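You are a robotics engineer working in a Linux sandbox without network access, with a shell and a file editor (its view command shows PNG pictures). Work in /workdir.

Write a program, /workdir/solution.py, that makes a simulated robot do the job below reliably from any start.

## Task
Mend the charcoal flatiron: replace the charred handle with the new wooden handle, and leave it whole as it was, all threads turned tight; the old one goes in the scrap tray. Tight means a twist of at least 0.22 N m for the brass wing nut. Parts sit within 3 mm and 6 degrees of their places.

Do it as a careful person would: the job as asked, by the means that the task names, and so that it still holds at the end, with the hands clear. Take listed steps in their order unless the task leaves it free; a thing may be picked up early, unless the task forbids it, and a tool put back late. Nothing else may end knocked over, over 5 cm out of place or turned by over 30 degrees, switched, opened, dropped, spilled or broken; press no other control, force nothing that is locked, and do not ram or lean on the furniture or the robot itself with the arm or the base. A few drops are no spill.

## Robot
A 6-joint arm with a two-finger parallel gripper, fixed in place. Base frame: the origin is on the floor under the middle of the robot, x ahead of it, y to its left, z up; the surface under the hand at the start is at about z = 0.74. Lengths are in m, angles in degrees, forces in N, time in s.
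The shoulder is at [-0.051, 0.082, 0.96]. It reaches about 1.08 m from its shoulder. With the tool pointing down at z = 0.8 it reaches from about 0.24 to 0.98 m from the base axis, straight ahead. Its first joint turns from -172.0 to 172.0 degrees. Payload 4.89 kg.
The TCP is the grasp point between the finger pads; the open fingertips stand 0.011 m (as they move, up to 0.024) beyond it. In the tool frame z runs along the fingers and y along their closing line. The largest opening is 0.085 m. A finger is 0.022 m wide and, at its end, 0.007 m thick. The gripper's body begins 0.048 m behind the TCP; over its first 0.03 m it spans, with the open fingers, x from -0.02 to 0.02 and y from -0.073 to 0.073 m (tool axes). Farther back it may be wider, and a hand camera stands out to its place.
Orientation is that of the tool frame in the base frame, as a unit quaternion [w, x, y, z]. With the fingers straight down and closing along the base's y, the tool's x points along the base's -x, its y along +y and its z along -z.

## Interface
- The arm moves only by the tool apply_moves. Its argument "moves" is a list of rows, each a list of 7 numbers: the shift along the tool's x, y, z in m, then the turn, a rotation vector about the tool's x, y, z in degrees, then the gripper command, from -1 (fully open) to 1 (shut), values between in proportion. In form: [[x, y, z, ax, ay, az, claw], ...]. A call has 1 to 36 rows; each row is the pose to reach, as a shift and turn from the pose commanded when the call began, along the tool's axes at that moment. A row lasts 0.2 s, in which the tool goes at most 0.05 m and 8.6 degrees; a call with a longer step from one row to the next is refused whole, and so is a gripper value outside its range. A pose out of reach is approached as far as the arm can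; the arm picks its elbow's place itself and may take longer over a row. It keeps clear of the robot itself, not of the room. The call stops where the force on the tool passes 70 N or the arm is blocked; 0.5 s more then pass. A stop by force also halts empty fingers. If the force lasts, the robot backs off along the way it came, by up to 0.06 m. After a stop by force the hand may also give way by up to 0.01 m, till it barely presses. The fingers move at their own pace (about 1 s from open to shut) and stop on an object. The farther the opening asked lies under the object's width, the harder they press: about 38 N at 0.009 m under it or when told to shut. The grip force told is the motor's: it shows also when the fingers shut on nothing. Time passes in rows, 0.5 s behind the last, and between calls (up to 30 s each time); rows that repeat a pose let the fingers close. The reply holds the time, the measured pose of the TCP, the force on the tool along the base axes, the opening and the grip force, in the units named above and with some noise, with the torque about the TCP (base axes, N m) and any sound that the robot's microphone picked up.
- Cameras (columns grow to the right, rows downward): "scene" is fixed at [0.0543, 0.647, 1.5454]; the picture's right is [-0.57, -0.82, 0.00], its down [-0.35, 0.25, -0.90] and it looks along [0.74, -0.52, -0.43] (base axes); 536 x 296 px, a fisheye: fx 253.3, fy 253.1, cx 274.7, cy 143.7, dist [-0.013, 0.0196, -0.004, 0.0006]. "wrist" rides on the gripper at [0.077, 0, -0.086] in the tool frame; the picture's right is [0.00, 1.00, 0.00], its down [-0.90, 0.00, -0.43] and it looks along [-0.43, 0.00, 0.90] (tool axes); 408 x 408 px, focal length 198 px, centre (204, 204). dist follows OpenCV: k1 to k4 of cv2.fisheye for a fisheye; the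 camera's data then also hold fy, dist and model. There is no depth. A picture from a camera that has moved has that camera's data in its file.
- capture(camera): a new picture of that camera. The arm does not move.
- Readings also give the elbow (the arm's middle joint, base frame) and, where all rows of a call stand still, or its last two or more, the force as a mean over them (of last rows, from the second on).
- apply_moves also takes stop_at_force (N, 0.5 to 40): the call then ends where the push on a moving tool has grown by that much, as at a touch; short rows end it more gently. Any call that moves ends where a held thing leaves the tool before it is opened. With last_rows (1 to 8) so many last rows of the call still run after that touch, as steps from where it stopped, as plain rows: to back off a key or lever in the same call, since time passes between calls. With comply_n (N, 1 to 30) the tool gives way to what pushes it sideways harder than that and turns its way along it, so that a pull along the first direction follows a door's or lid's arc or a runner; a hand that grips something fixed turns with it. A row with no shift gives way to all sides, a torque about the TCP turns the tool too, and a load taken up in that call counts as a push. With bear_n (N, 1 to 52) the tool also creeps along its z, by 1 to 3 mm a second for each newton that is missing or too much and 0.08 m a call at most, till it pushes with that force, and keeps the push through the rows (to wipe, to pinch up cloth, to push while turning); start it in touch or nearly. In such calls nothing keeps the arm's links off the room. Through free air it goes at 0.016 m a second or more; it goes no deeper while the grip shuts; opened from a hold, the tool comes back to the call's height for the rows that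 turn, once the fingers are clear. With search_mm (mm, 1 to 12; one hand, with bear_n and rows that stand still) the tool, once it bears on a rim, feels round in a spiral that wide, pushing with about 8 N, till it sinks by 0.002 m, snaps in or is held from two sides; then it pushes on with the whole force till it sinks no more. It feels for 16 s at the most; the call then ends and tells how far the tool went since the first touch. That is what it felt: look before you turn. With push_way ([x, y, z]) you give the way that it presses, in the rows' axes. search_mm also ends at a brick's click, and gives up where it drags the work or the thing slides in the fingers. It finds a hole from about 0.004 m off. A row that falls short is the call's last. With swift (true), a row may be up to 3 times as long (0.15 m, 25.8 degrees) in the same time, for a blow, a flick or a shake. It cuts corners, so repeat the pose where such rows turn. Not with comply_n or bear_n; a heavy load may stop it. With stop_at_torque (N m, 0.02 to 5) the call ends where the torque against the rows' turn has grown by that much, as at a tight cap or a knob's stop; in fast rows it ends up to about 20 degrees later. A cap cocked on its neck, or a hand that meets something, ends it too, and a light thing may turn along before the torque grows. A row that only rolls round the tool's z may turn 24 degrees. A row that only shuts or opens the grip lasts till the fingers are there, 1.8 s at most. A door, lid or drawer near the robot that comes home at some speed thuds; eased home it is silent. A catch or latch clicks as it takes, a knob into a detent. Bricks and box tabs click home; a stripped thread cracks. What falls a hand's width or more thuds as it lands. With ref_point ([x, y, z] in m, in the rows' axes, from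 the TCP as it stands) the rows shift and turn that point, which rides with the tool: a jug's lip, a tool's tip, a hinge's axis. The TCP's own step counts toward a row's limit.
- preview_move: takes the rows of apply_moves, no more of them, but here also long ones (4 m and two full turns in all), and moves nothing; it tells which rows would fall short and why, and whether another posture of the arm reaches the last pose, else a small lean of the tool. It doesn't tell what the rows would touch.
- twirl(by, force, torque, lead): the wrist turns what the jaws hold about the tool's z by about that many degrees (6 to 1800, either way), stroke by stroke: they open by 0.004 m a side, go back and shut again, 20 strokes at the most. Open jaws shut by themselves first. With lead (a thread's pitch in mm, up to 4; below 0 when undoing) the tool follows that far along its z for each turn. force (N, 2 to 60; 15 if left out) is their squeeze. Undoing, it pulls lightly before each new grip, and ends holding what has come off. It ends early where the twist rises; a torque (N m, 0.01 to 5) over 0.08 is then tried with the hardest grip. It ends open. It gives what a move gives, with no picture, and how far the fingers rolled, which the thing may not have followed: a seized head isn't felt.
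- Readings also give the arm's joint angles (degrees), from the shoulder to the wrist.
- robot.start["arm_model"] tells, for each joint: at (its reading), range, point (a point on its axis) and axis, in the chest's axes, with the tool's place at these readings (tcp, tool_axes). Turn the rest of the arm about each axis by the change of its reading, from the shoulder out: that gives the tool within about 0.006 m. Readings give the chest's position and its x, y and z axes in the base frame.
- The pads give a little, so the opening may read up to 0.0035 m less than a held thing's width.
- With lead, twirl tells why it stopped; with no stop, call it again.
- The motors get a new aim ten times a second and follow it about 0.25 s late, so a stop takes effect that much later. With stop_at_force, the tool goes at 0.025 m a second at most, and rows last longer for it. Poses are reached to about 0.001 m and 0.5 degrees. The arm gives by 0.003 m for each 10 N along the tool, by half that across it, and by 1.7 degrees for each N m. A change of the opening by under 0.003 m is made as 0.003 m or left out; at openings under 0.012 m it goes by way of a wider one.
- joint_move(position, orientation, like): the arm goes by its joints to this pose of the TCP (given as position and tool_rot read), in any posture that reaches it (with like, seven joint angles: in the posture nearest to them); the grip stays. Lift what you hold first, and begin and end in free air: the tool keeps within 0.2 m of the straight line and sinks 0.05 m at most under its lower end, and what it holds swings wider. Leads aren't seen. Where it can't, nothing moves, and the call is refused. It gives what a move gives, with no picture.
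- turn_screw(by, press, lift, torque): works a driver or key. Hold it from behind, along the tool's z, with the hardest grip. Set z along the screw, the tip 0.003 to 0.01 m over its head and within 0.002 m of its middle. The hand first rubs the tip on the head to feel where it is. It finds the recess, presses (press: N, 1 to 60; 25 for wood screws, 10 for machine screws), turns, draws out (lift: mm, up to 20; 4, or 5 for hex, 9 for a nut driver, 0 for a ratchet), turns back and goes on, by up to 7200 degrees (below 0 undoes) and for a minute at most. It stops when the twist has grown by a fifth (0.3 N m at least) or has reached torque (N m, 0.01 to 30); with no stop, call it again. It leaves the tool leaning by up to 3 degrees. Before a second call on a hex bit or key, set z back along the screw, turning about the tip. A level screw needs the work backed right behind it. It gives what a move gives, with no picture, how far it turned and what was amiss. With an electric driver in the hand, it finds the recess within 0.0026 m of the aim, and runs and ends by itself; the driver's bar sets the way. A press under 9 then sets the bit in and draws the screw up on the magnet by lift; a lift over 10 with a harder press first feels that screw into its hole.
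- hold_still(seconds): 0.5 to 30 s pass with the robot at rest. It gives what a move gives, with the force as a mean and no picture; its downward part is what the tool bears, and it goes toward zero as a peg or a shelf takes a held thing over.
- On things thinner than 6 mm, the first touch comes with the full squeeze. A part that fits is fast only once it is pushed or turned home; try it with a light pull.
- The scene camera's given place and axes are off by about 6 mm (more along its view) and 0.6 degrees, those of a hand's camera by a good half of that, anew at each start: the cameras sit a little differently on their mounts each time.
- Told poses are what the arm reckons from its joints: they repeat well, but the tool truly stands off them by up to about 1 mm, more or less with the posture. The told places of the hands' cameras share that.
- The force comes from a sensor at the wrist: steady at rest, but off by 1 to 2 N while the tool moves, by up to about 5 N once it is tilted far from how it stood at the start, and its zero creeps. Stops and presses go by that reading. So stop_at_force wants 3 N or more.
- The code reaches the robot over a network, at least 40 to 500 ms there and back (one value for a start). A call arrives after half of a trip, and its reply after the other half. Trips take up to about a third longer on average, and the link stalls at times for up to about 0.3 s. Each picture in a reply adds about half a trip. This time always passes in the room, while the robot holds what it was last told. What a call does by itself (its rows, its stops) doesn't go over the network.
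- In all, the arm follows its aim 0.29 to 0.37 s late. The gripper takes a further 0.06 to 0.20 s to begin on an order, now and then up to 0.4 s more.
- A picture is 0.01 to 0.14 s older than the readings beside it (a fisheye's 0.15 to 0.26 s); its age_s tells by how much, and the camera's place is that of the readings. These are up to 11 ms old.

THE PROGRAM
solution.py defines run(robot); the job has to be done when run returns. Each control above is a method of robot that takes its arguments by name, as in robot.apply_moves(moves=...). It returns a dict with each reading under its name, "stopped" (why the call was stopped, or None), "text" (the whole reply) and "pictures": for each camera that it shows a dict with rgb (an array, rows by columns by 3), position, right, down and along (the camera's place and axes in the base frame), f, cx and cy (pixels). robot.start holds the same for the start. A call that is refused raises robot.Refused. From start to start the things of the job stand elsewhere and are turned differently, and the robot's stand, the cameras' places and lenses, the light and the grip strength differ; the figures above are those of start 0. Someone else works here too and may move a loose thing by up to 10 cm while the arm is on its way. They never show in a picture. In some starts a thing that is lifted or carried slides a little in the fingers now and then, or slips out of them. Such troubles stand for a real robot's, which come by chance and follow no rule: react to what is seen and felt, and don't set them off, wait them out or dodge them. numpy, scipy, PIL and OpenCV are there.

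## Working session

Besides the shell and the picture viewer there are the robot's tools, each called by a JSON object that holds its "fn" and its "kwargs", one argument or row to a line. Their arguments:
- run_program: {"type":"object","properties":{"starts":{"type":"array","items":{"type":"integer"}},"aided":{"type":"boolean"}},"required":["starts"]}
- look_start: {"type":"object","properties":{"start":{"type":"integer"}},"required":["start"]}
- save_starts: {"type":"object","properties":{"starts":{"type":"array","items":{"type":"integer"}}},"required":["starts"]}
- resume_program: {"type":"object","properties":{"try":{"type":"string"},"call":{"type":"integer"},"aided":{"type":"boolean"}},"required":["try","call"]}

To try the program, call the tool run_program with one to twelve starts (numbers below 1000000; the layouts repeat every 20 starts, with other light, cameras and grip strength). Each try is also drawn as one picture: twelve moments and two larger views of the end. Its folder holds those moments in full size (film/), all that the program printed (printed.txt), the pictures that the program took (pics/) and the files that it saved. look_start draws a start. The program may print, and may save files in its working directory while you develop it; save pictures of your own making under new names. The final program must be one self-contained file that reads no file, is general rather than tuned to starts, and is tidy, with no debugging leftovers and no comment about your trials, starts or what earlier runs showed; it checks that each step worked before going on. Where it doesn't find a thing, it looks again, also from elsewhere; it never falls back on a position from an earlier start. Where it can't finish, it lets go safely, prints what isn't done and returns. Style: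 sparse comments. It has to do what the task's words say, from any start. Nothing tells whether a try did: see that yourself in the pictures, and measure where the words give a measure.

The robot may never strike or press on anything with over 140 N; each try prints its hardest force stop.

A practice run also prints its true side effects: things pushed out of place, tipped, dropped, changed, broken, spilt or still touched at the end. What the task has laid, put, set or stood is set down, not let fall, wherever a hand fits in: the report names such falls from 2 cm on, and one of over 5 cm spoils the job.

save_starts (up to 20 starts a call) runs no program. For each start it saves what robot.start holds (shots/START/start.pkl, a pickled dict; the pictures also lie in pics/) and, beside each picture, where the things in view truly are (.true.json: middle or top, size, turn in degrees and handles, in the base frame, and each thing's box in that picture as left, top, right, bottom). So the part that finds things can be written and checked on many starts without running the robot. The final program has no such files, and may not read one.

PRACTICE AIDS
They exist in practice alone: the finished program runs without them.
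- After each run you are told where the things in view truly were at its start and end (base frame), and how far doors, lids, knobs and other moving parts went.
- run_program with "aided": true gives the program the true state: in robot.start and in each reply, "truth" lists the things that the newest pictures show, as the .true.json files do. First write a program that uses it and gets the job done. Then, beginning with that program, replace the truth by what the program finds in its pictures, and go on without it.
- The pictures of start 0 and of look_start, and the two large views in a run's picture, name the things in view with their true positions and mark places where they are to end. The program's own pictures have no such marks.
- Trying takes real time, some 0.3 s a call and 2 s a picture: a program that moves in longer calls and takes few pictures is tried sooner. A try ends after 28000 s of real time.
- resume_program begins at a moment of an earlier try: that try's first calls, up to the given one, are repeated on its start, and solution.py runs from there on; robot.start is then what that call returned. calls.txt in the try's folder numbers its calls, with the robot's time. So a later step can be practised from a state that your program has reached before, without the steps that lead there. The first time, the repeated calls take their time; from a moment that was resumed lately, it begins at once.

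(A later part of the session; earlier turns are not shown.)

```bash
cd /workdir; ls; wc -l src/*; cat build.sh; cat ed.py
```

```text
a.txt
aided_old.py
b.txt
build.sh
cal0.py
colours.py
core.py
ds.py
dv.py
e1.py
e2.py
e3.py
e4.py
ed.py
exam.pkl
fits.sh
lg.sh
lib0.py
lib1.py
lid0.py
mock.py
mont.py
my
nuts.py
nutshape.py
perview.py
ph.sh
pics
runs
shape_fit.py
shape_lid.py
shapes.py
shots
solution.py
src
src_v1
src_v3
start0
studs.py
t1.py
t2.py
t3.py
t4.py
t5.py
t6.py
t7.py
t8.py
t9.py
t_cal.py
t_exam.py
t_exam2.py
t_held.py
t_hue.py
t_lid.py
t_lid2.py
t_lid3.py
t_lid4.py
t_map.py
t_n.py
t_n2.py
t_old.py
t_post.py
t_spot.py
t_tray.py
t_wood.py
told.py
v1.py
v2.py
v3.py
v4.py
vis.py
vis0.py
x_drop.py
x_grip.py
x_lid.py
x_lid2.py
x_probe.py
x_stud.py
  395 src/a_vision.py
  168 src/b_arm.py
  482 src/c_bench.py
  357 src/d_job.py
   64 src/e_dev.py
 1466 total
#!/bin/bash
# usage: build.sh final | dev [extra.py]
cd /workdir
cat src/a_vision.py src/b_arm.py src/c_bench.py src/d_job.py > core.py
if [ "$1" = final ]; then cp core.py solution.py; else
python3 - "$2" <<'P'
import sys
d=open('src/e_dev.py').read()
if sys.argv[1]: d=d.replace('#EXTRA',open(sys.argv[1]).read())
open('solution.py','w').write(open('core.py').read()+d)
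P
fi
python3 -c "import ast;ast.parse(open('solution.py').read())"; wc -l core.py
def sub(f,a,b,n=1):
    s=open(f).read(); assert s.count(a)>=1,(f,a); assert n==0 or s.count(a)==n,(f,a,s.count(a)); open(f,'w').write(s.replace(a,b))
A,B,C,D='src/a_vision.py','src/b_arm.py','src/c_bench.py','src/d_job.py'
```

```bash
cd /workdir; cat src/b_arm.py
```

```text
# ---------------------------------------------------------------- the arm

SHUT, PINCH, WIDE, WIDER, FULL = 0.0, 0.026, 0.047, 0.056, 0.085
FINGERTIP, PADS = 0.024, np.array([0, 0, 0.015])
ROLL_LIMIT = 168


def jaw(width):
    return float(np.clip(1 - 2 * width / FULL, -1, 1))


def roll_steps(start, end):
    return np.linspace(start, end, int(abs(end - start) / 23) + 2)[1:]


def between(a, b, step=0.04, extra_turn=0, bow=np.zeros(3)):
    """The poses from a to b, a row apart, on a line that bends out by `bow`."""
    turn = wrap(b.yaw - a.yaw) + extra_turn
    rest = rotation_vector(a.R.T @ rotation(0, 0, -turn) @ b.R)
    length = np.linalg.norm(b.p - a.p) + np.pi * np.linalg.norm(bow)
    n = int(max(length / step, (abs(turn) + np.linalg.norm(rest)) / 8.2)) + 1
    for t in np.arange(1, n + 1) / n:
        yield Pose(rotation(0, 0, t * turn) @ a.R @ rotation(*t * rest),
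                   a.p + t * (b.p - a.p) + np.sin(np.pi * t) * bow)


def hand_balls(width):
    """Rows of x, y, z and radius that fill the fingers, the gripper and its camera."""
    half = width / MM / 2
    tip = FINGERTIP / MM - 13 * ((half - 6) / 36.5) ** 2
    finger = [(half + 4, tip - 5, 5), (half + 4, tip - 18, 5), (half + 6, tip - 31, 7), (half + 18, tip - 46, 12),
              (half / 2 + 42, -55, 13), (57, -78, 14), (20, -66, 16)]
    body = [(0, 0, -105, 40), (0, 0, -150, 42), (0, 0, -195, 45), (0, 0, -242, 58), (77, 0, -92, 28), (45, 0, -115, 25)]
    return np.array([(x, side * y, z, r) for y, z, r in finger for x in (-6, 6) for side in (-1, 1)] + body) * MM


class Arm:
    """Keeps track of the commanded pose (`aim`), which the rows of each call start from."""

    def __init__(self, robot):
        self.robot, self.reading = robot, robot.start
        self.aim, self.width, self.zero = self.tool, FULL, np.zeros(3)
        self.shoulder = np.add(robot.start['chest position'], robot.start['arm_model']['point'][0])
        picture = robot.start['pictures']['wrist']
        axes = Rotation.from_matrix(np.column_stack([picture[key] for key in ('right', 'down', 'along')]))
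        self.eye = self.tool.inverse() @ Pose(axes.as_matrix(), picture['position'])

    @property
    def tool(self):
        w, x, y, z = self.reading['tool_rot']
        return Pose(Rotation.from_quat([x, y, z, w]).as_matrix(), self.reading['position'])

    @property
    def force(self):
        return self.reading.get('mean force', self.reading['contact_force']) - self.zero

    @property
    def twist(self):
        return self.reading['moment'][2]

    @property
    def wrist(self):
        return self.reading['joint angles'][-1]

    @property
    def opening(self):
        return self.reading['opening']

    @property
    def gripping(self):
        return self.reading['grip_force'] > 10 and self.opening > 0.003

    def tare(self):
        self.zero = self.zero + self.force

    def posture(self, pose):
        """The places of the first wrist joint and of the forearm's end, and the last joint's angle."""
        z = pose.R[:, 2]
        wrist = pose.p - 0.242 * z - self.shoulder
        swing = bearing(wrist) - np.degrees(np.arcsin(0.1333 / max(np.hypot(*wrist[:2]), 0.14)))
        across = level(swing).R[:, 1]
        link = np.cross(z, across) / np.linalg.norm(np.cross(z, across))
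        angle = np.degrees(np.arctan2(z @ np.cross(pose.R[:, 0], link), -link @ pose.R[:, 0]))
        joint = self.shoulder + wrist - 0.0997 * link
        return joint, joint - 0.1333 * across, angle

    def roll_at(self, pose):
        return self.posture(pose)[2]

    def reaches(self, pose, spare=0.004, spare_roll=6):
        joint, end, angle = self.posture(pose)
        swing, span = bearing(end - self.shoulder), np.linalg.norm(end - self.shoulder)
        clear_of_stand = swing > -107 and apart(end, self.shoulder) > np.interp(swing, (40, 55, 100), (0.23, 0.28, 0.35))
        clear_of_forearm = pose.R[:, 2] @ (end - joint) < 0.1
        return clear_of_stand and clear_of_forearm and span < 0.807 - spare and abs(angle) < ROLL_LIMIT + 4 - spare_roll

    def balls(self, pose, width):
        balls = hand_balls(width)
        return np.vstack([pose.world(balls[:, :3]), self.posture(pose)[:2]]), np.r_[balls[:, 3], 0.065, 0.065]

    def run(self, rows, **options):
        """Returns why a call with options was stopped, if it was."""
        self.reading = self.robot.apply_moves(moves=[[*map(float, row[:6]), jaw(row[6])] for row in rows], **options)
        *last, self.width = rows[-1]
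        shift, stopped = np.array(last[:3], float), self.reading['stopped']
        if not stopped:
            self.aim = self.aim @ Pose(rotation(*last[3:]), shift)
        elif "row's line" in self.reading['text'] and shift @ shift > MM ** 2:
            done = shift @ self.aim.local(self.tool.p) / (shift @ shift)
            self.aim = self.aim @ Pose(rotation(*done * np.array(last[3:])), done * shift)
        else:
            self.aim = self.tool
        if stopped and not options:
            raise Mishap(stopped)
        return stopped

    def follow(self, path, width=None, **options):
        width, start = self.width if width is None else width, self.aim
        for part in np.array_split(path, (len(path) + 19) // 20):
            way, steps = [self.aim, *part], [self.aim.inverse() @ pose for pose in part]
            if stopped := self.run([[*step.p, *rotation_vector(step.R), width] for step in steps], **options):
                return stopped
            if gap(self.aim, self.tool) > 0.012:
                self.aim = self.tool
                if not options:
                    reached = np.argmin([gap(pose, self.aim) for pose in way])
                    self.move(way[max(reached - 2, 0)], step=0.005, stop_at_force=8)
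                raise Mishap('the arm fell short')
        if np.linalg.norm(self.aim.p - start.p) > 0.03 and not options:
            drift = self.aim.inverse() @ self.tool
            self.aim = self.aim @ Pose(rotation(*rotation_vector(drift.R) / 4), drift.p / 4)

    def move(self, pose, width=None, step=0.04, settle=0, **options):
        return self.follow([*between(self.aim, pose, step)] + [pose] * settle, width, **options)

    def roll(self, angle, settle=0):
        self.run([[0, 0, 0, 0, 0, a, self.width] for a in [*roll_steps(0, angle)] + [angle] * settle])

    def jaws(self, width):
        self.run([[0, 0, 0, 0, 0, 0, width]] * 3)

    def bear(self, force, limit):
        """Steps down till the tool bears this force, or up if it is a pull; False if it doesn't within the limit."""
        for _ in range(round(limit / (1.5 * MM))):
            if self.force[2] / force > 1:
                break
            self.move(self.aim.raised(-np.sign(force) * 1.5 * MM), settle=3)
        return self.force[2] / force > 1

    def touch(self, depth, force=2.5, step=1.5 * MM):
        """Lowers the tool by at most `depth`, till it bears on something."""
        goal, held = self.aim.raised(-depth), self.gripping
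        for _ in range(5):
            self.move(goal, step=step, settle=2, stop_at_force=force + 1.5)
            if held and not self.gripping:
                raise Mishap('the held thing slipped out')
            if self.bear(force, 4.5 * MM):
                return True
            if self.aim.p[2] < goal.p[2] + MM:
                break
        return False

    def look(self):
        self.reading = self.robot.hold_still(seconds=0.5)
        picture = self.robot.capture(camera='wrist')['pictures']['wrist']
        return View(picture, self.tool, self.opening, self.eye)
```

```bash
cd /workdir; cat src/c_bench.py
```

```text
# ---------------------------------------------------------------- finding, picking and placing

LOOSE = (8, 8, 8, 8, 8, 8)
BOARD_SURROUNDS = (0.49, 0.30)


def low_grip(yaw, lean=0, p=(0, 0, 0)):
    """The tool with its pads over a point of a surface and its fingertips just clear of it."""
    R = tool_down(yaw, lean=lean).R
    dip = FINGERTIP * np.cos(np.radians(lean)) + 0.011 * abs(np.sin(np.radians(lean)))
    return Pose(R, at_height(-R @ PADS, dip + 0.002) + p)


def base_of(body, up=UP):
    """The frame of the face that a thing would lie on, in the thing's own frame."""
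    if body.shape is NUT:
        return Pose()
    roll = max((0, 90, 180, 270), key=lambda roll: body.R @ rotation(roll, 0, 0) @ UP @ up)
    return rolled(Pose(), roll) @ Pose(p=(HANDLE_TOP - HANDLE_WIDTH) / 2 * UP * (roll % 180 > 0))


def centre(body):
    return body.world(CORE)


def stands(handle):
    return abs(handle.R[2, 0]) > 0.95


def squared(held):
    """The pads centre a thing and turn it till one of its axes lies along their closing line."""
    axis = held.R[:, np.argmax(abs(held.R[1]))]
    R = Rotation.align_vectors([[0, np.sign(axis[1]), 0]], [axis])[0].as_matrix() @ held.R
    return Pose(R, held.world(CORE) * [1, 0, 1] - R @ CORE)


def straightened(tool, point):
    """Takes a slight lean out of a tool pose, about a point in the tool frame."""
    if tool.tilt < 177:
        return tool
    upright = tool_down(tool.yaw + 180)
    return Pose(upright.R, tool.world(point) - upright.world(point))


def eased(tool):
    return tool if tool.tilt > 148 else tool_down(tool.yaw + 180, tool.p)


class Bench:
    """What is known of the things on the table, and the hand's ways of seeing and moving them."""

    def __init__(self, robot):
        self.arm = Arm(robot)
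        self.iron = self.board = self.tray = None
        self.loose, self.failed_grips, self.mishaps = [], [], 0
        self.held = None  # a body in the tool frame

    def stud(self, x, height=HANDLE_END):
        return self.iron.world([x, 0, height])

    def fittings(self, iron):
        return [Body(NUT, iron @ Pose(p=[x, 0, HANDLE_END])) for x in STUDS] + [Body(OLD, iron)]

    def bulk(self):
        return [Body(HULL, self.iron), Body(FIXTURES, self.iron)]

    def hiding(self, body):
        return self.bulk() if body.p[2] < self.iron.p[2] - LID_DROP - 0.015 else []

    def outward(self):
        across = self.iron.R[:, 1]
        return across * np.sign(across @ (self.iron.p - self.arm.shoulder))

    def floor_at(self, p):
        step = TRAY_FLOOR if self.tray and self.tray.covers(p) else 0 if self.board.covers(p) else -BOARD_THICKNESS
        return at_height(p, self.board.p[2] + step)

    def others(self, body):
        return [other for other in self.loose
                if not body or other.shape is not body.shape or (body.shape is NUT and apart(other.p, body.p) > 0.02)]

    def note(self, body):
        self.loose = self.others(body) + [body]

    def note_iron(self, iron):
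        self.loose = [Body(body.shape, iron) if self.seated(body) else body for body in self.loose]
        self.iron = iron

    # ------------------------------------------------------------ getting about

    def clearance(self, points, besides=None):
        things = self.bulk() + self.others(besides) + ([Body(TRAY_WALLS, self.tray)] if self.tray else [])
        return np.min([thing.distance(points) for thing in things], 0)

    def room(self, tool, width, besides=None):
        """The least gaps from the hand and its load to the things around, and to the table or board."""
        points, radii = self.arm.balls(tool, width)
        if not self.board:
            return 1, tool.p[2] - TABLE_GUESS - 0.25
        to_board = self.board.distance(np.maximum(points, [-np.inf, -np.inf, self.board.p[2]]))
        floor = np.minimum(points[:, 2] - self.board.p[2] + BOARD_THICKNESS, to_board) - radii
        if self.held:
            line = np.linspace(-1, 1, 9)[:, None] * [self.held.shape.high[:, 0].max() - 0.012, 0, 0] + CORE
            points, radii = np.vstack([points, (tool @ self.held).world(line)]), np.r_[radii, [0.015] * 9]
        return np.min(self.clearance(points, besides) - radii), floor.min()

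    def passable(self, tool, width):
        arm = self.arm
        if self.held and tool.world(self.held.corners())[:, 2].min() < self.board.p[2] + 0.025:
            return False
        reached = arm.reaches(tool, 0, 0) or apart(tool.p, arm.aim.p) < 0.1 and not arm.reaches(arm.aim, 0, 0)
        return reached and min(self.room(tool, width)) > 0.025

    def travel(self, goal, width=None):
        """Up, across and down to the goal, by the lowest way that is clear."""
        arm, start = self.arm, self.arm.aim
        if gap(start, goal) < 0.025:
            return arm.move(goal, width)
        widest = max(arm.opening, width or 0)
        ends = [[end for end in (pose.raised(0.02 * k) for k in range(16))
                 if all(self.passable(step, widest) for step in [end, *between(end, eased(end))])]
                for pose in (start, goal)]
        inward = level(bearing(arm.shoulder - (start.p + goal.p) / 2)).R[:, 0]
        bows = (0 * UP, 0.04 * UP, 0.04 * UP + 0.15 * inward)
        for a, b in sorted(product(*ends), key=lambda pair: pair[0].p[2] + pair[1].p[2]):
            for extra_turn, bow in product((0, -360 * np.sign(wrap(b.yaw - a.yaw))), bows):
                across = [*between(eased(a), eased(b), 0.04, extra_turn, bow)]
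                if all(self.passable(step, widest) for step in across):
                    if a.p[2] > start.p[2]:
                        arm.move(a)
                    arm.follow([*between(a, eased(a)), *across, *between(eased(b), b)], width)
                    if b.p[2] > goal.p[2]:
                        arm.move(goal)
                    return
        raise Mishap('there is no clear way for the hand')

    def choose(self, options, width, besides=None):
        """Of (cost, tool poses, anything more), the cheapest that the hand gets to, if there is one.

        `besides` is the thing that the fingers are to close on at the first of the poses.
        """
        best, least = None, np.inf
        for option in sorted(options, key=lambda option: option[0]):
            cost, tools = option[:2]
            if cost >= least:
                break
            way = [tool.backed(back).raised(lift) for back, lift in ((0, 0), (0.025, 0), (0.05, 0), (0.05, 0.06))
                   for tool in tools]
            if all(self.arm.reaches(pose) for pose in way) and all(gap(way[0], bad) > 0.012 for bad in self.failed_grips):
                things, floor = np.min([self.room(pose, width, besides) for pose in way], 0)
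                if besides and things > 0:
                    things = min(things, *(self.room(way[0], width * share, besides)[0] for share in (0.7, 0.4)))
                stretched = not all(self.arm.reaches(pose, 0.03) for pose in way)
                cost += 40 * max(0, 0.015 - things) + stretched + np.ptp([self.arm.roll_at(t) for t in tools]) / 400
                if things > 0 and floor > -0.001 and cost < least:
                    best, least = option[1:], cost
        return best

    # ------------------------------------------------------------ looking

    def look_from(self, yaw, p, width=FULL):
        """Looks down from as near to this place as the arm reaches."""
        arm, pose = self.arm, tool_down(yaw, p)
        for _ in range(60):
            if abs(arm.roll_at(pose)) > ROLL_LIMIT - 2:
                pose = pose @ level(-15 * np.sign(arm.roll_at(pose)))
            elif not arm.reaches(pose):
                pose.p[:2] += 0.02 * (arm.shoulder - pose.p)[:2] * np.sign(apart(pose.p, arm.shoulder) - 0.55)
        self.travel(pose, width)
        return arm.look()

    def look_at(self, body, yaw, slant, distance):
        """Looks toward about this yaw and slant, along a free line of sight; from other sides after a mishap."""
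        point, yaw, options = centre(body), yaw + (0, 25, -25)[self.mishaps % 3], []
        for swing, tip, back in product(range(-180, 180, 20), {slant, 60, 45, 30, 15, 0}, (0, 0.04, 0.09, 0.15)):
            sight = rotation(0, 0, yaw + swing) @ rotation(0, -tip, 0) @ UP * (distance + back)
            tool = tool_down(yaw + swing, lean=min(0, 20 - tip))
            tool.p = point + sight - tool.R @ self.arm.eye.p
            blocked = self.clearance(point + np.linspace(0.1, 1, 20)[:, None] * sight, body).min() < 0.003
            options.append((abs(swing) / 90 + abs(slant - tip) / 40 + 6 * back + 3 * blocked, [tool]))
        if not (best := self.choose(options, FULL)):
            raise Mishap('there is no place to look from')
        self.travel(best[0][0], FULL)
        return self.arm.look()

    def spot_iron(self, view, near, span, height_slack):
        spots = [view.spots(IRON, level(yaw, near), (span, span), 0.3) for yaw in (0, 180)]
        for iron in chain([Body(IRON, self.iron)] if self.iron else [], *spots):
            fit([view], self.fittings(iron) + [iron], {iron: (10, 10, height_slack, 0, 0, 8)}, (10, 6, 4))
            fit([view], self.fittings(iron) + [iron], {iron: (3, 3, height_slack, 0, 0, 2)}, (4, 2))
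            if iron.support > 0.7:
                return iron

    def find_iron(self):
        arm, board_height = self.arm, TABLE_GUESS + BOARD_THICKNESS
        sweep, view = bearing(arm.aim.p - arm.shoulder), arm.look()
        for k in range(12):
            rows, columns = np.nonzero(view.likeness(teal) > 0.8)
            if len(rows) > 200 and k % 4 < 3:
                place = np.median(view.cast(np.column_stack([columns, rows]), board_height), 0)
            else:
                sweep += 45 if sweep < 90 else -200
                place = level(sweep, arm.shoulder).world([0.6, 0, 0])
            self.swing_to(bearing(place - arm.shoulder))
            view = self.look_from(bearing(place - arm.shoulder), at_height(place, TABLE_GUESS + 0.3))
            if iron := self.spot_iron(view, at_height(view.tool.p, board_height + POST_HEIGHT), 0.3, 20):
                self.iron = iron
                return True
        raise Mishap('no flatiron is in sight')

    def swing_to(self, direction):
        """Goes round the shoulder, not across it."""
        arm = self.arm
        while abs(left := direction - bearing(arm.aim.p - arm.shoulder)) > 60:
            turn = level(50 * np.sign(left), arm.shoulder)
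            self.travel(turn @ Pose(arm.aim.R, arm.aim.p - arm.shoulder))

    def overview(self, along=0.0, across=0.0):
        outward = self.outward()
        return self.look_from(bearing(outward), self.iron.world([along, 0, 0.168]) + (across - 0.03) * outward)

    def survey(self, height_slack=0):
        """Looks over the board and notes where the iron, the board and the things on it are."""
        view = self.overview()
        iron = self.spot_iron(view, self.iron.p, 0.2, height_slack)
        if not iron:
            height = self.iron.p[2]
            self.find_iron()
            self.iron.p[2] = height
            raise Mishap('the flatiron was not in its place')
        self.note_iron(iron)
        guesses = islice(view.spots(BOARD, iron.raised(-POST_HEIGHT), (0.2, 0.2), 0.2), 1)
        board = best_fit([view], BOARD, guesses, (20, 20, 0, 0, 0, 8), self.bulk(), reaches=(14, 8, 4, 2))
        self.board = board if board.support > 0.6 else self.board
        if not self.board:
            raise Mishap('the work board was not made out')
        self.tray = next(self.detect(view, TRAY, 0.45), self.tray)
        if not any(stands(body) or self.seated(body) for body in self.loose if body.shape is NEW):
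            for handle in islice(self.detect(view, NEW), 1):
                self.note(handle)
        for nut in self.detect(view, NUT, 0.18):
            self.note(nut)
        return view

    def overviews(self):
        yield self.survey()
        for along, across in ((0.2, 0), (0.15, 0.14), (-0.15, 0.14), (-0.2, 0), (-0.1, -0.14), (0.15, -0.14)):
            yield self.overview(along, across)

    def brassy(self):
        """The things that could be mistaken for a nut."""
        handles = [body for body in self.loose if body.shape is NEW]
        return [Body(SILHOUETTE, self.iron), Body(FIXTURES, self.iron), *handles]

    def detect(self, view, shape, least=0.28):
        return view.spots(shape, self.board, BOARD_SURROUNDS, least, self.brassy() if shape is NUT else self.bulk())

    def track_iron(self, view, in_front=()):
        iron = Body(IRON, self.iron)
        fit([view], [*in_front, *self.fittings(iron), iron], {iron: (2, 2, 0, 0, 0, 1)})
        if iron.support < 0.6:
            raise Mishap('the flatiron has moved')
        self.note_iron(iron)

    def calibrate(self):
        """Finds the camera's true pose on the hand from four views, and the iron's height by touch."""
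        arm = self.arm
        views = [self.survey(height_slack=20)]
        iron, board = self.iron, self.board
        for wrist, x in ((-135, -0.06), (-45, 0.06), (45, 0.06), (135, -0.06)):
            place = self.stud(x, 0.085)
            views.append(self.look_from(arm.roll_at(tool_down(0, place)) - wrist, place))
        bodies = self.fittings(iron) + [iron, board]
        fit(views, bodies, {iron: (8, 8, 8, 0, 0, 3), board: (8, 8, 8, 0, 0, 3), arm.eye: (5, 5, 2, 1, 1, 1)})
        above = Pose(arm.aim.R, self.stud(0, 0.085))
        arm.move(above, SHUT)
        arm.move(Pose(above.R, self.stud(0, HANDLE_TOP + FINGERTIP + 0.018)), settle=3)
        arm.tare()
        touched = arm.touch(0.036)
        height = arm.tool.p[2] - HANDLE_TOP - FINGERTIP - 0.0004
        arm.move(above)
        if touched:
            iron.p[2], board.p[2] = height, height - POST_HEIGHT
            fit(views, bodies, {iron: (8, 8, 0, 0, 0, 3), board: (8, 8, 0, 0, 0, 3), arm.eye: (5, 5, 9, 1, 1, 1)})
        if not touched or iron.support < 0.8:
            raise Mishap('the views and the touch do not agree')
        self.loose = [Body(OLD, iron)]
        return True

    def seated(self, handle):
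        ends = self.iron.local(handle.world([[x, 0, 0] for x in STUDS]))
        return handle.tilt < 12 and np.all(abs(abs(ends) - [STUDS[1], 0, 0]) < 3 * MM)

    def examine_handle(self, handle):
        """Looks at a handle from two sides, which tells its pose and which way up it lies."""
        away = bearing(handle.p - self.arm.shoulder)
        yaw = away + wrap(bearing(handle.R[:, 2 if stands(handle) else 0]) - away, 180)
        views = [self.look_at(handle, yaw + side, 45, 0.18) for side in (-60, 60)]
        traced = trace_handle(views, handle, self.hiding(handle))
        guesses = [rolled(pose, angle) for pose in (traced, handle) for angle in range(0, 360, 45)]
        return best_fit(views, handle.shape, guesses, LOOSE, self.hiding(traced))

    def find_handle(self, shape):
        """Examines the likeliest places first, looking over the board from ever new sides."""
        tried = []
        for view in self.overviews():
            guesses = [body for body in self.loose if body.shape is shape] + list(self.detect(view, shape))
            for drop in (0, LID_DROP):
                guesses += islice(view.spots(shape, self.iron.raised(-drop), (0.07, 0.05), 0.3), 1)
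            fitted = [best_fit([view], shape, [guess], LOOSE, self.hiding(guess)) for guess in guesses]
            for _, guess in sorted(zip(fitted, guesses), key=lambda pair: -pair[0].support)[:3]:
                if all(np.linalg.norm(centre(guess) - p) > 0.02 for p in tried):
                    tried.append(centre(guess))
                    handle = self.examine_handle(guess)
                    if handle.support > 0.6:
                        self.note(handle)
                        return handle
        raise Mishap(f'the {shape.name} is not in sight')

    def examine_nut(self, rough):
        """Looks closely at a brass spot and gives the nut there, if there is one."""
        away = bearing(rough.p - self.arm.shoulder)
        views = [self.look_at(rough, away - 40, 25, 0.15)]
        self.loose = self.others(rough)
        spots = views[0].spots(NUT, Pose(p=self.floor_at(rough.p)), (0.11, 0.11), 0.2, self.brassy())
        for spot in sorted(spots, key=lambda spot: apart(spot.p, rough.p)):
            views.append(self.look_at(spot, away + 40, 25, 0.15))
            guesses = [Pose(p=self.floor_at(spot.p)) @ rest for rest in resting_nuts()]
            self.note(best_fit(views, NUT, guesses, (4, 4, 0.3, 0, 0, 12), self.bulk()))
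            return self.loose[-1]

    def nut_on_lid(self, view):
        """On the smooth lid a nut shows as an uneven patch."""
        self.track_iron(view)
        hidden_by = [Body(ROUND_LID, self.iron), Body(FIXTURES, self.iron), *self.loose]
        spot = next(view.spots(NUT_ON_BRASS, self.iron.raised(-LID_DROP), (0.1, 0.052), 0.25, hidden_by), None)
        return spot and Body(NUT, spot)

    def nut_on_iron(self):
        middle = Body(NUT, self.iron.raised(-LID_DROP))
        for side in (-30, 30, 150, 210):
            if nut := self.nut_on_lid(self.look_at(middle, bearing(self.outward()) + side, 35, 0.2)):
                return nut

    def nut_on_handle(self, x, view):
        """Brass on top of the new handle, short of the other stud."""
        top = self.iron.world(MM * np.array([[(np.sign(x) * s, y, 20) for s in range(-40, 77)] for y in (-5, 0, 5)]))
        places = top[view.sample(view.likeness(brass), top) > 0.9]
        if len(places) > 10:
            return Body(NUT, level(self.iron.yaw, places.mean(0)).raised(2 * MM))

    def nut_on(self, x, view, least=0.4):
        guesses = [level(self.iron.yaw + yaw, self.stud(x, HANDLE_END + lift))
                   for yaw in range(0, 180, 20) for lift in (0, 0.005)]
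        nut = best_fit([view], NUT, guesses, (0.4, 0.4, 2, 0, 0, 12), reaches=(5, 3, 2))
        return nut if nut.support > least else None

    def look_at_stud(self, x):
        view = self.look_from(bearing(self.outward()), self.stud(x, 0.07), WIDE)
        self.arm.tare()
        self.track_iron(view)
        return view

    def look_at_held(self):
        """Measures how the held thing sits in the fingers now."""
        arm, held = self.arm, self.held
        view = arm.look()
        if not arm.gripping:
            raise Mishap(f'the {held.shape.name} slipped out')
        arm.tare()
        pads, slide = Pose(p=PADS), 0.003 if held.shape is NUT else 0.008
        seen = Body(held.shape, Pose())
        for shifts, leans in (([0, -0.4, 0.4], [0]), (range(-4, 5), [0, -10, 10, -22, 22])):
            guesses = [view.tool @ pads @ Pose(rotation(0, lean, 0), [slide * shift, 0, 0]) @ pads.inverse() @ held
                       for shift in shifts for lean in leans]
            other = best_fit([view], held.shape, guesses, (4, 1, 3, 0, 4, 1.5), axes=view.tool.R)
            seen = other if other.support > seen.support + 0.06 else seen
            if seen.support > 0.8:
                break
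        if seen.support < 0.48:
            raise Mishap(f'the {held.shape.name} was not made out in the fingers')
        self.held = Body(held.shape, view.tool.inverse() @ seen)
        return view, seen

    # ------------------------------------------------------------ picking and placing

    def take(self, body, tool, shut, blind=False):
        """Grips the body with the tool at this pose, after a last look from just above it, and lifts it."""
        arm = self.arm
        self.failed_grips.append(tool)
        self.travel(tool.backed(0.05), WIDER if blind else WIDE)
        if not blind:
            seen = best_fit([arm.look()], body.shape, [body], (3, 3, 0.3, 0, 0, 4), self.hiding(body))
            if seen.support < 0.45 or apart(seen.p, body.p) > 0.008:
                raise Mishap(f'the {body.shape.name} has moved')
            turn = level(rotation_vector(seen.R @ body.R.T)[2], at_height(centre(seen), centre(body)[2]))
            tool, body = turn @ Pose(tool.R, tool.p - centre(body)), seen
            arm.move(tool.backed(0.045))
        arm.move(tool, step=0.004, stop_at_force=6)
        if np.linalg.norm(arm.aim.p - tool.p) > 0.007:
            raise Mishap(f'the fingers met something beside the {body.shape.name}')
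        arm.jaws(shut)
        if not arm.gripping:
            raise Mishap(f'the fingers missed the {body.shape.name}')
        held = arm.tool.inverse() @ body
        self.held, self.loose = Body(body.shape, held if blind else squared(held)), self.others(body)
        self.lift()
        self.failed_grips.pop()

    def lift(self):
        arm = self.arm
        way = arm.aim.raised(0.03) if arm.aim.tilt > 145 and self.held.shape is not NUT else arm.aim.backed(0.035)
        if stopped := arm.move(way, step=0.005, stop_at_force=12):
            self.held = None
            raise Mishap(stopped)

    def set_down(self, tool):
        """Lowers the held thing onto what lies under it at this pose of the tool, and lets go."""
        arm = self.arm
        self.travel(tool.raised(0.035))
        arm.move(tool.raised(0.03), settle=3)
        arm.tare()
        if not arm.gripping or not arm.touch(0.055, step=2.5 * MM):
            raise Mishap(f'the {self.held.shape.name} was not felt to land')
        placed = Body(self.held.shape, arm.tool @ self.held)
        if arm.tool.p[2] > tool.p[2] + 0.008 and placed.shape is not NUT:
            self.loose.append(Body(NUT, Pose(p=self.floor_at(placed.p))))
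            raise Mishap('the held thing touched too early')
        self.let_go()
        self.note(placed)
        return placed

    def let_go(self):
        arm, self.held = self.arm, None
        arm.move(arm.aim.raised(0.7 * MM))
        arm.jaws(max(WIDE, arm.opening))
        arm.move(arm.aim.backed(0.06), step=0.012)

    def natural_grip(self):
        """The tool in the frame of the surface that the held thing will lie on."""
        return (self.held @ base_of(self.held, -UP)).inverse()

    def put_aside(self, grip=None, regrips=()):
        """Sets the held thing on an open part of the board, with the tool at `grip` over the place."""
        arm, grip, options = self.arm, grip or self.natural_grip(), []
        if self.held.shape is NUT:
            regrips = [tool_down(grip.yaw + 180, NUT_GRIP * UP)]
        corners = Body(self.held.shape, grip @ self.held).corners() * [1, 1, 0]
        outline = np.vstack([corners[hull_order(corners[:, :2] / MM)] * share for share in (1, 0.7, 0.35, 0)])
        for x, y, yaw in product(np.linspace(-0.29, 0.29, 25), np.linspace(-0.1, 0.1, 7), range(0, 360, 30)):
            place = self.board @ level(yaw, [x, y, 0])
            footprint, tool = place.world(outline), place @ grip
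            free = self.board.covers(footprint, 0.008) and not (self.tray and self.tray.covers(place.p))
            if free and (room := self.clearance(footprint).min()) > 0.015:
                cost = (10 * max(0, 0.085 - room) + apart(place.p, arm.aim.p) + apart(place.p, arm.shoulder)
                        + abs(arm.roll_at(tool) - arm.wrist) / 2000)
                options.append((cost, [tool] + [place @ regrip for regrip in regrips]))
        if not (best := self.choose(options, WIDE)):
            raise Mishap(f'there is no free place for the {self.held.shape.name}')
        self.set_down(best[0][0])

    def withdraw(self):
        """Puts down what the hand holds and takes the hand clear."""
        arm, troubles = self.arm, (Mishap, self.arm.robot.Refused)
        for _ in range(3):
            with suppress(*troubles):
                if self.held and arm.gripping:
                    self.lift()
                    with suppress(Mishap):
                        self.look_at_held()
                    if arm.gripping:
                        self.put_aside()
        with suppress(*troubles):
            if self.held and arm.gripping:
                arm.touch(arm.aim.p[2] - self.board.p[2], step=0.004)
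        self.held = None
        with suppress(*troubles):
            arm.jaws(max(WIDE, arm.opening))
            if self.iron and arm.aim.p[2] < self.stud(0, 0.08)[2]:
                arm.move(arm.aim.backed(0.05), step=0.005, stop_at_force=12)
```

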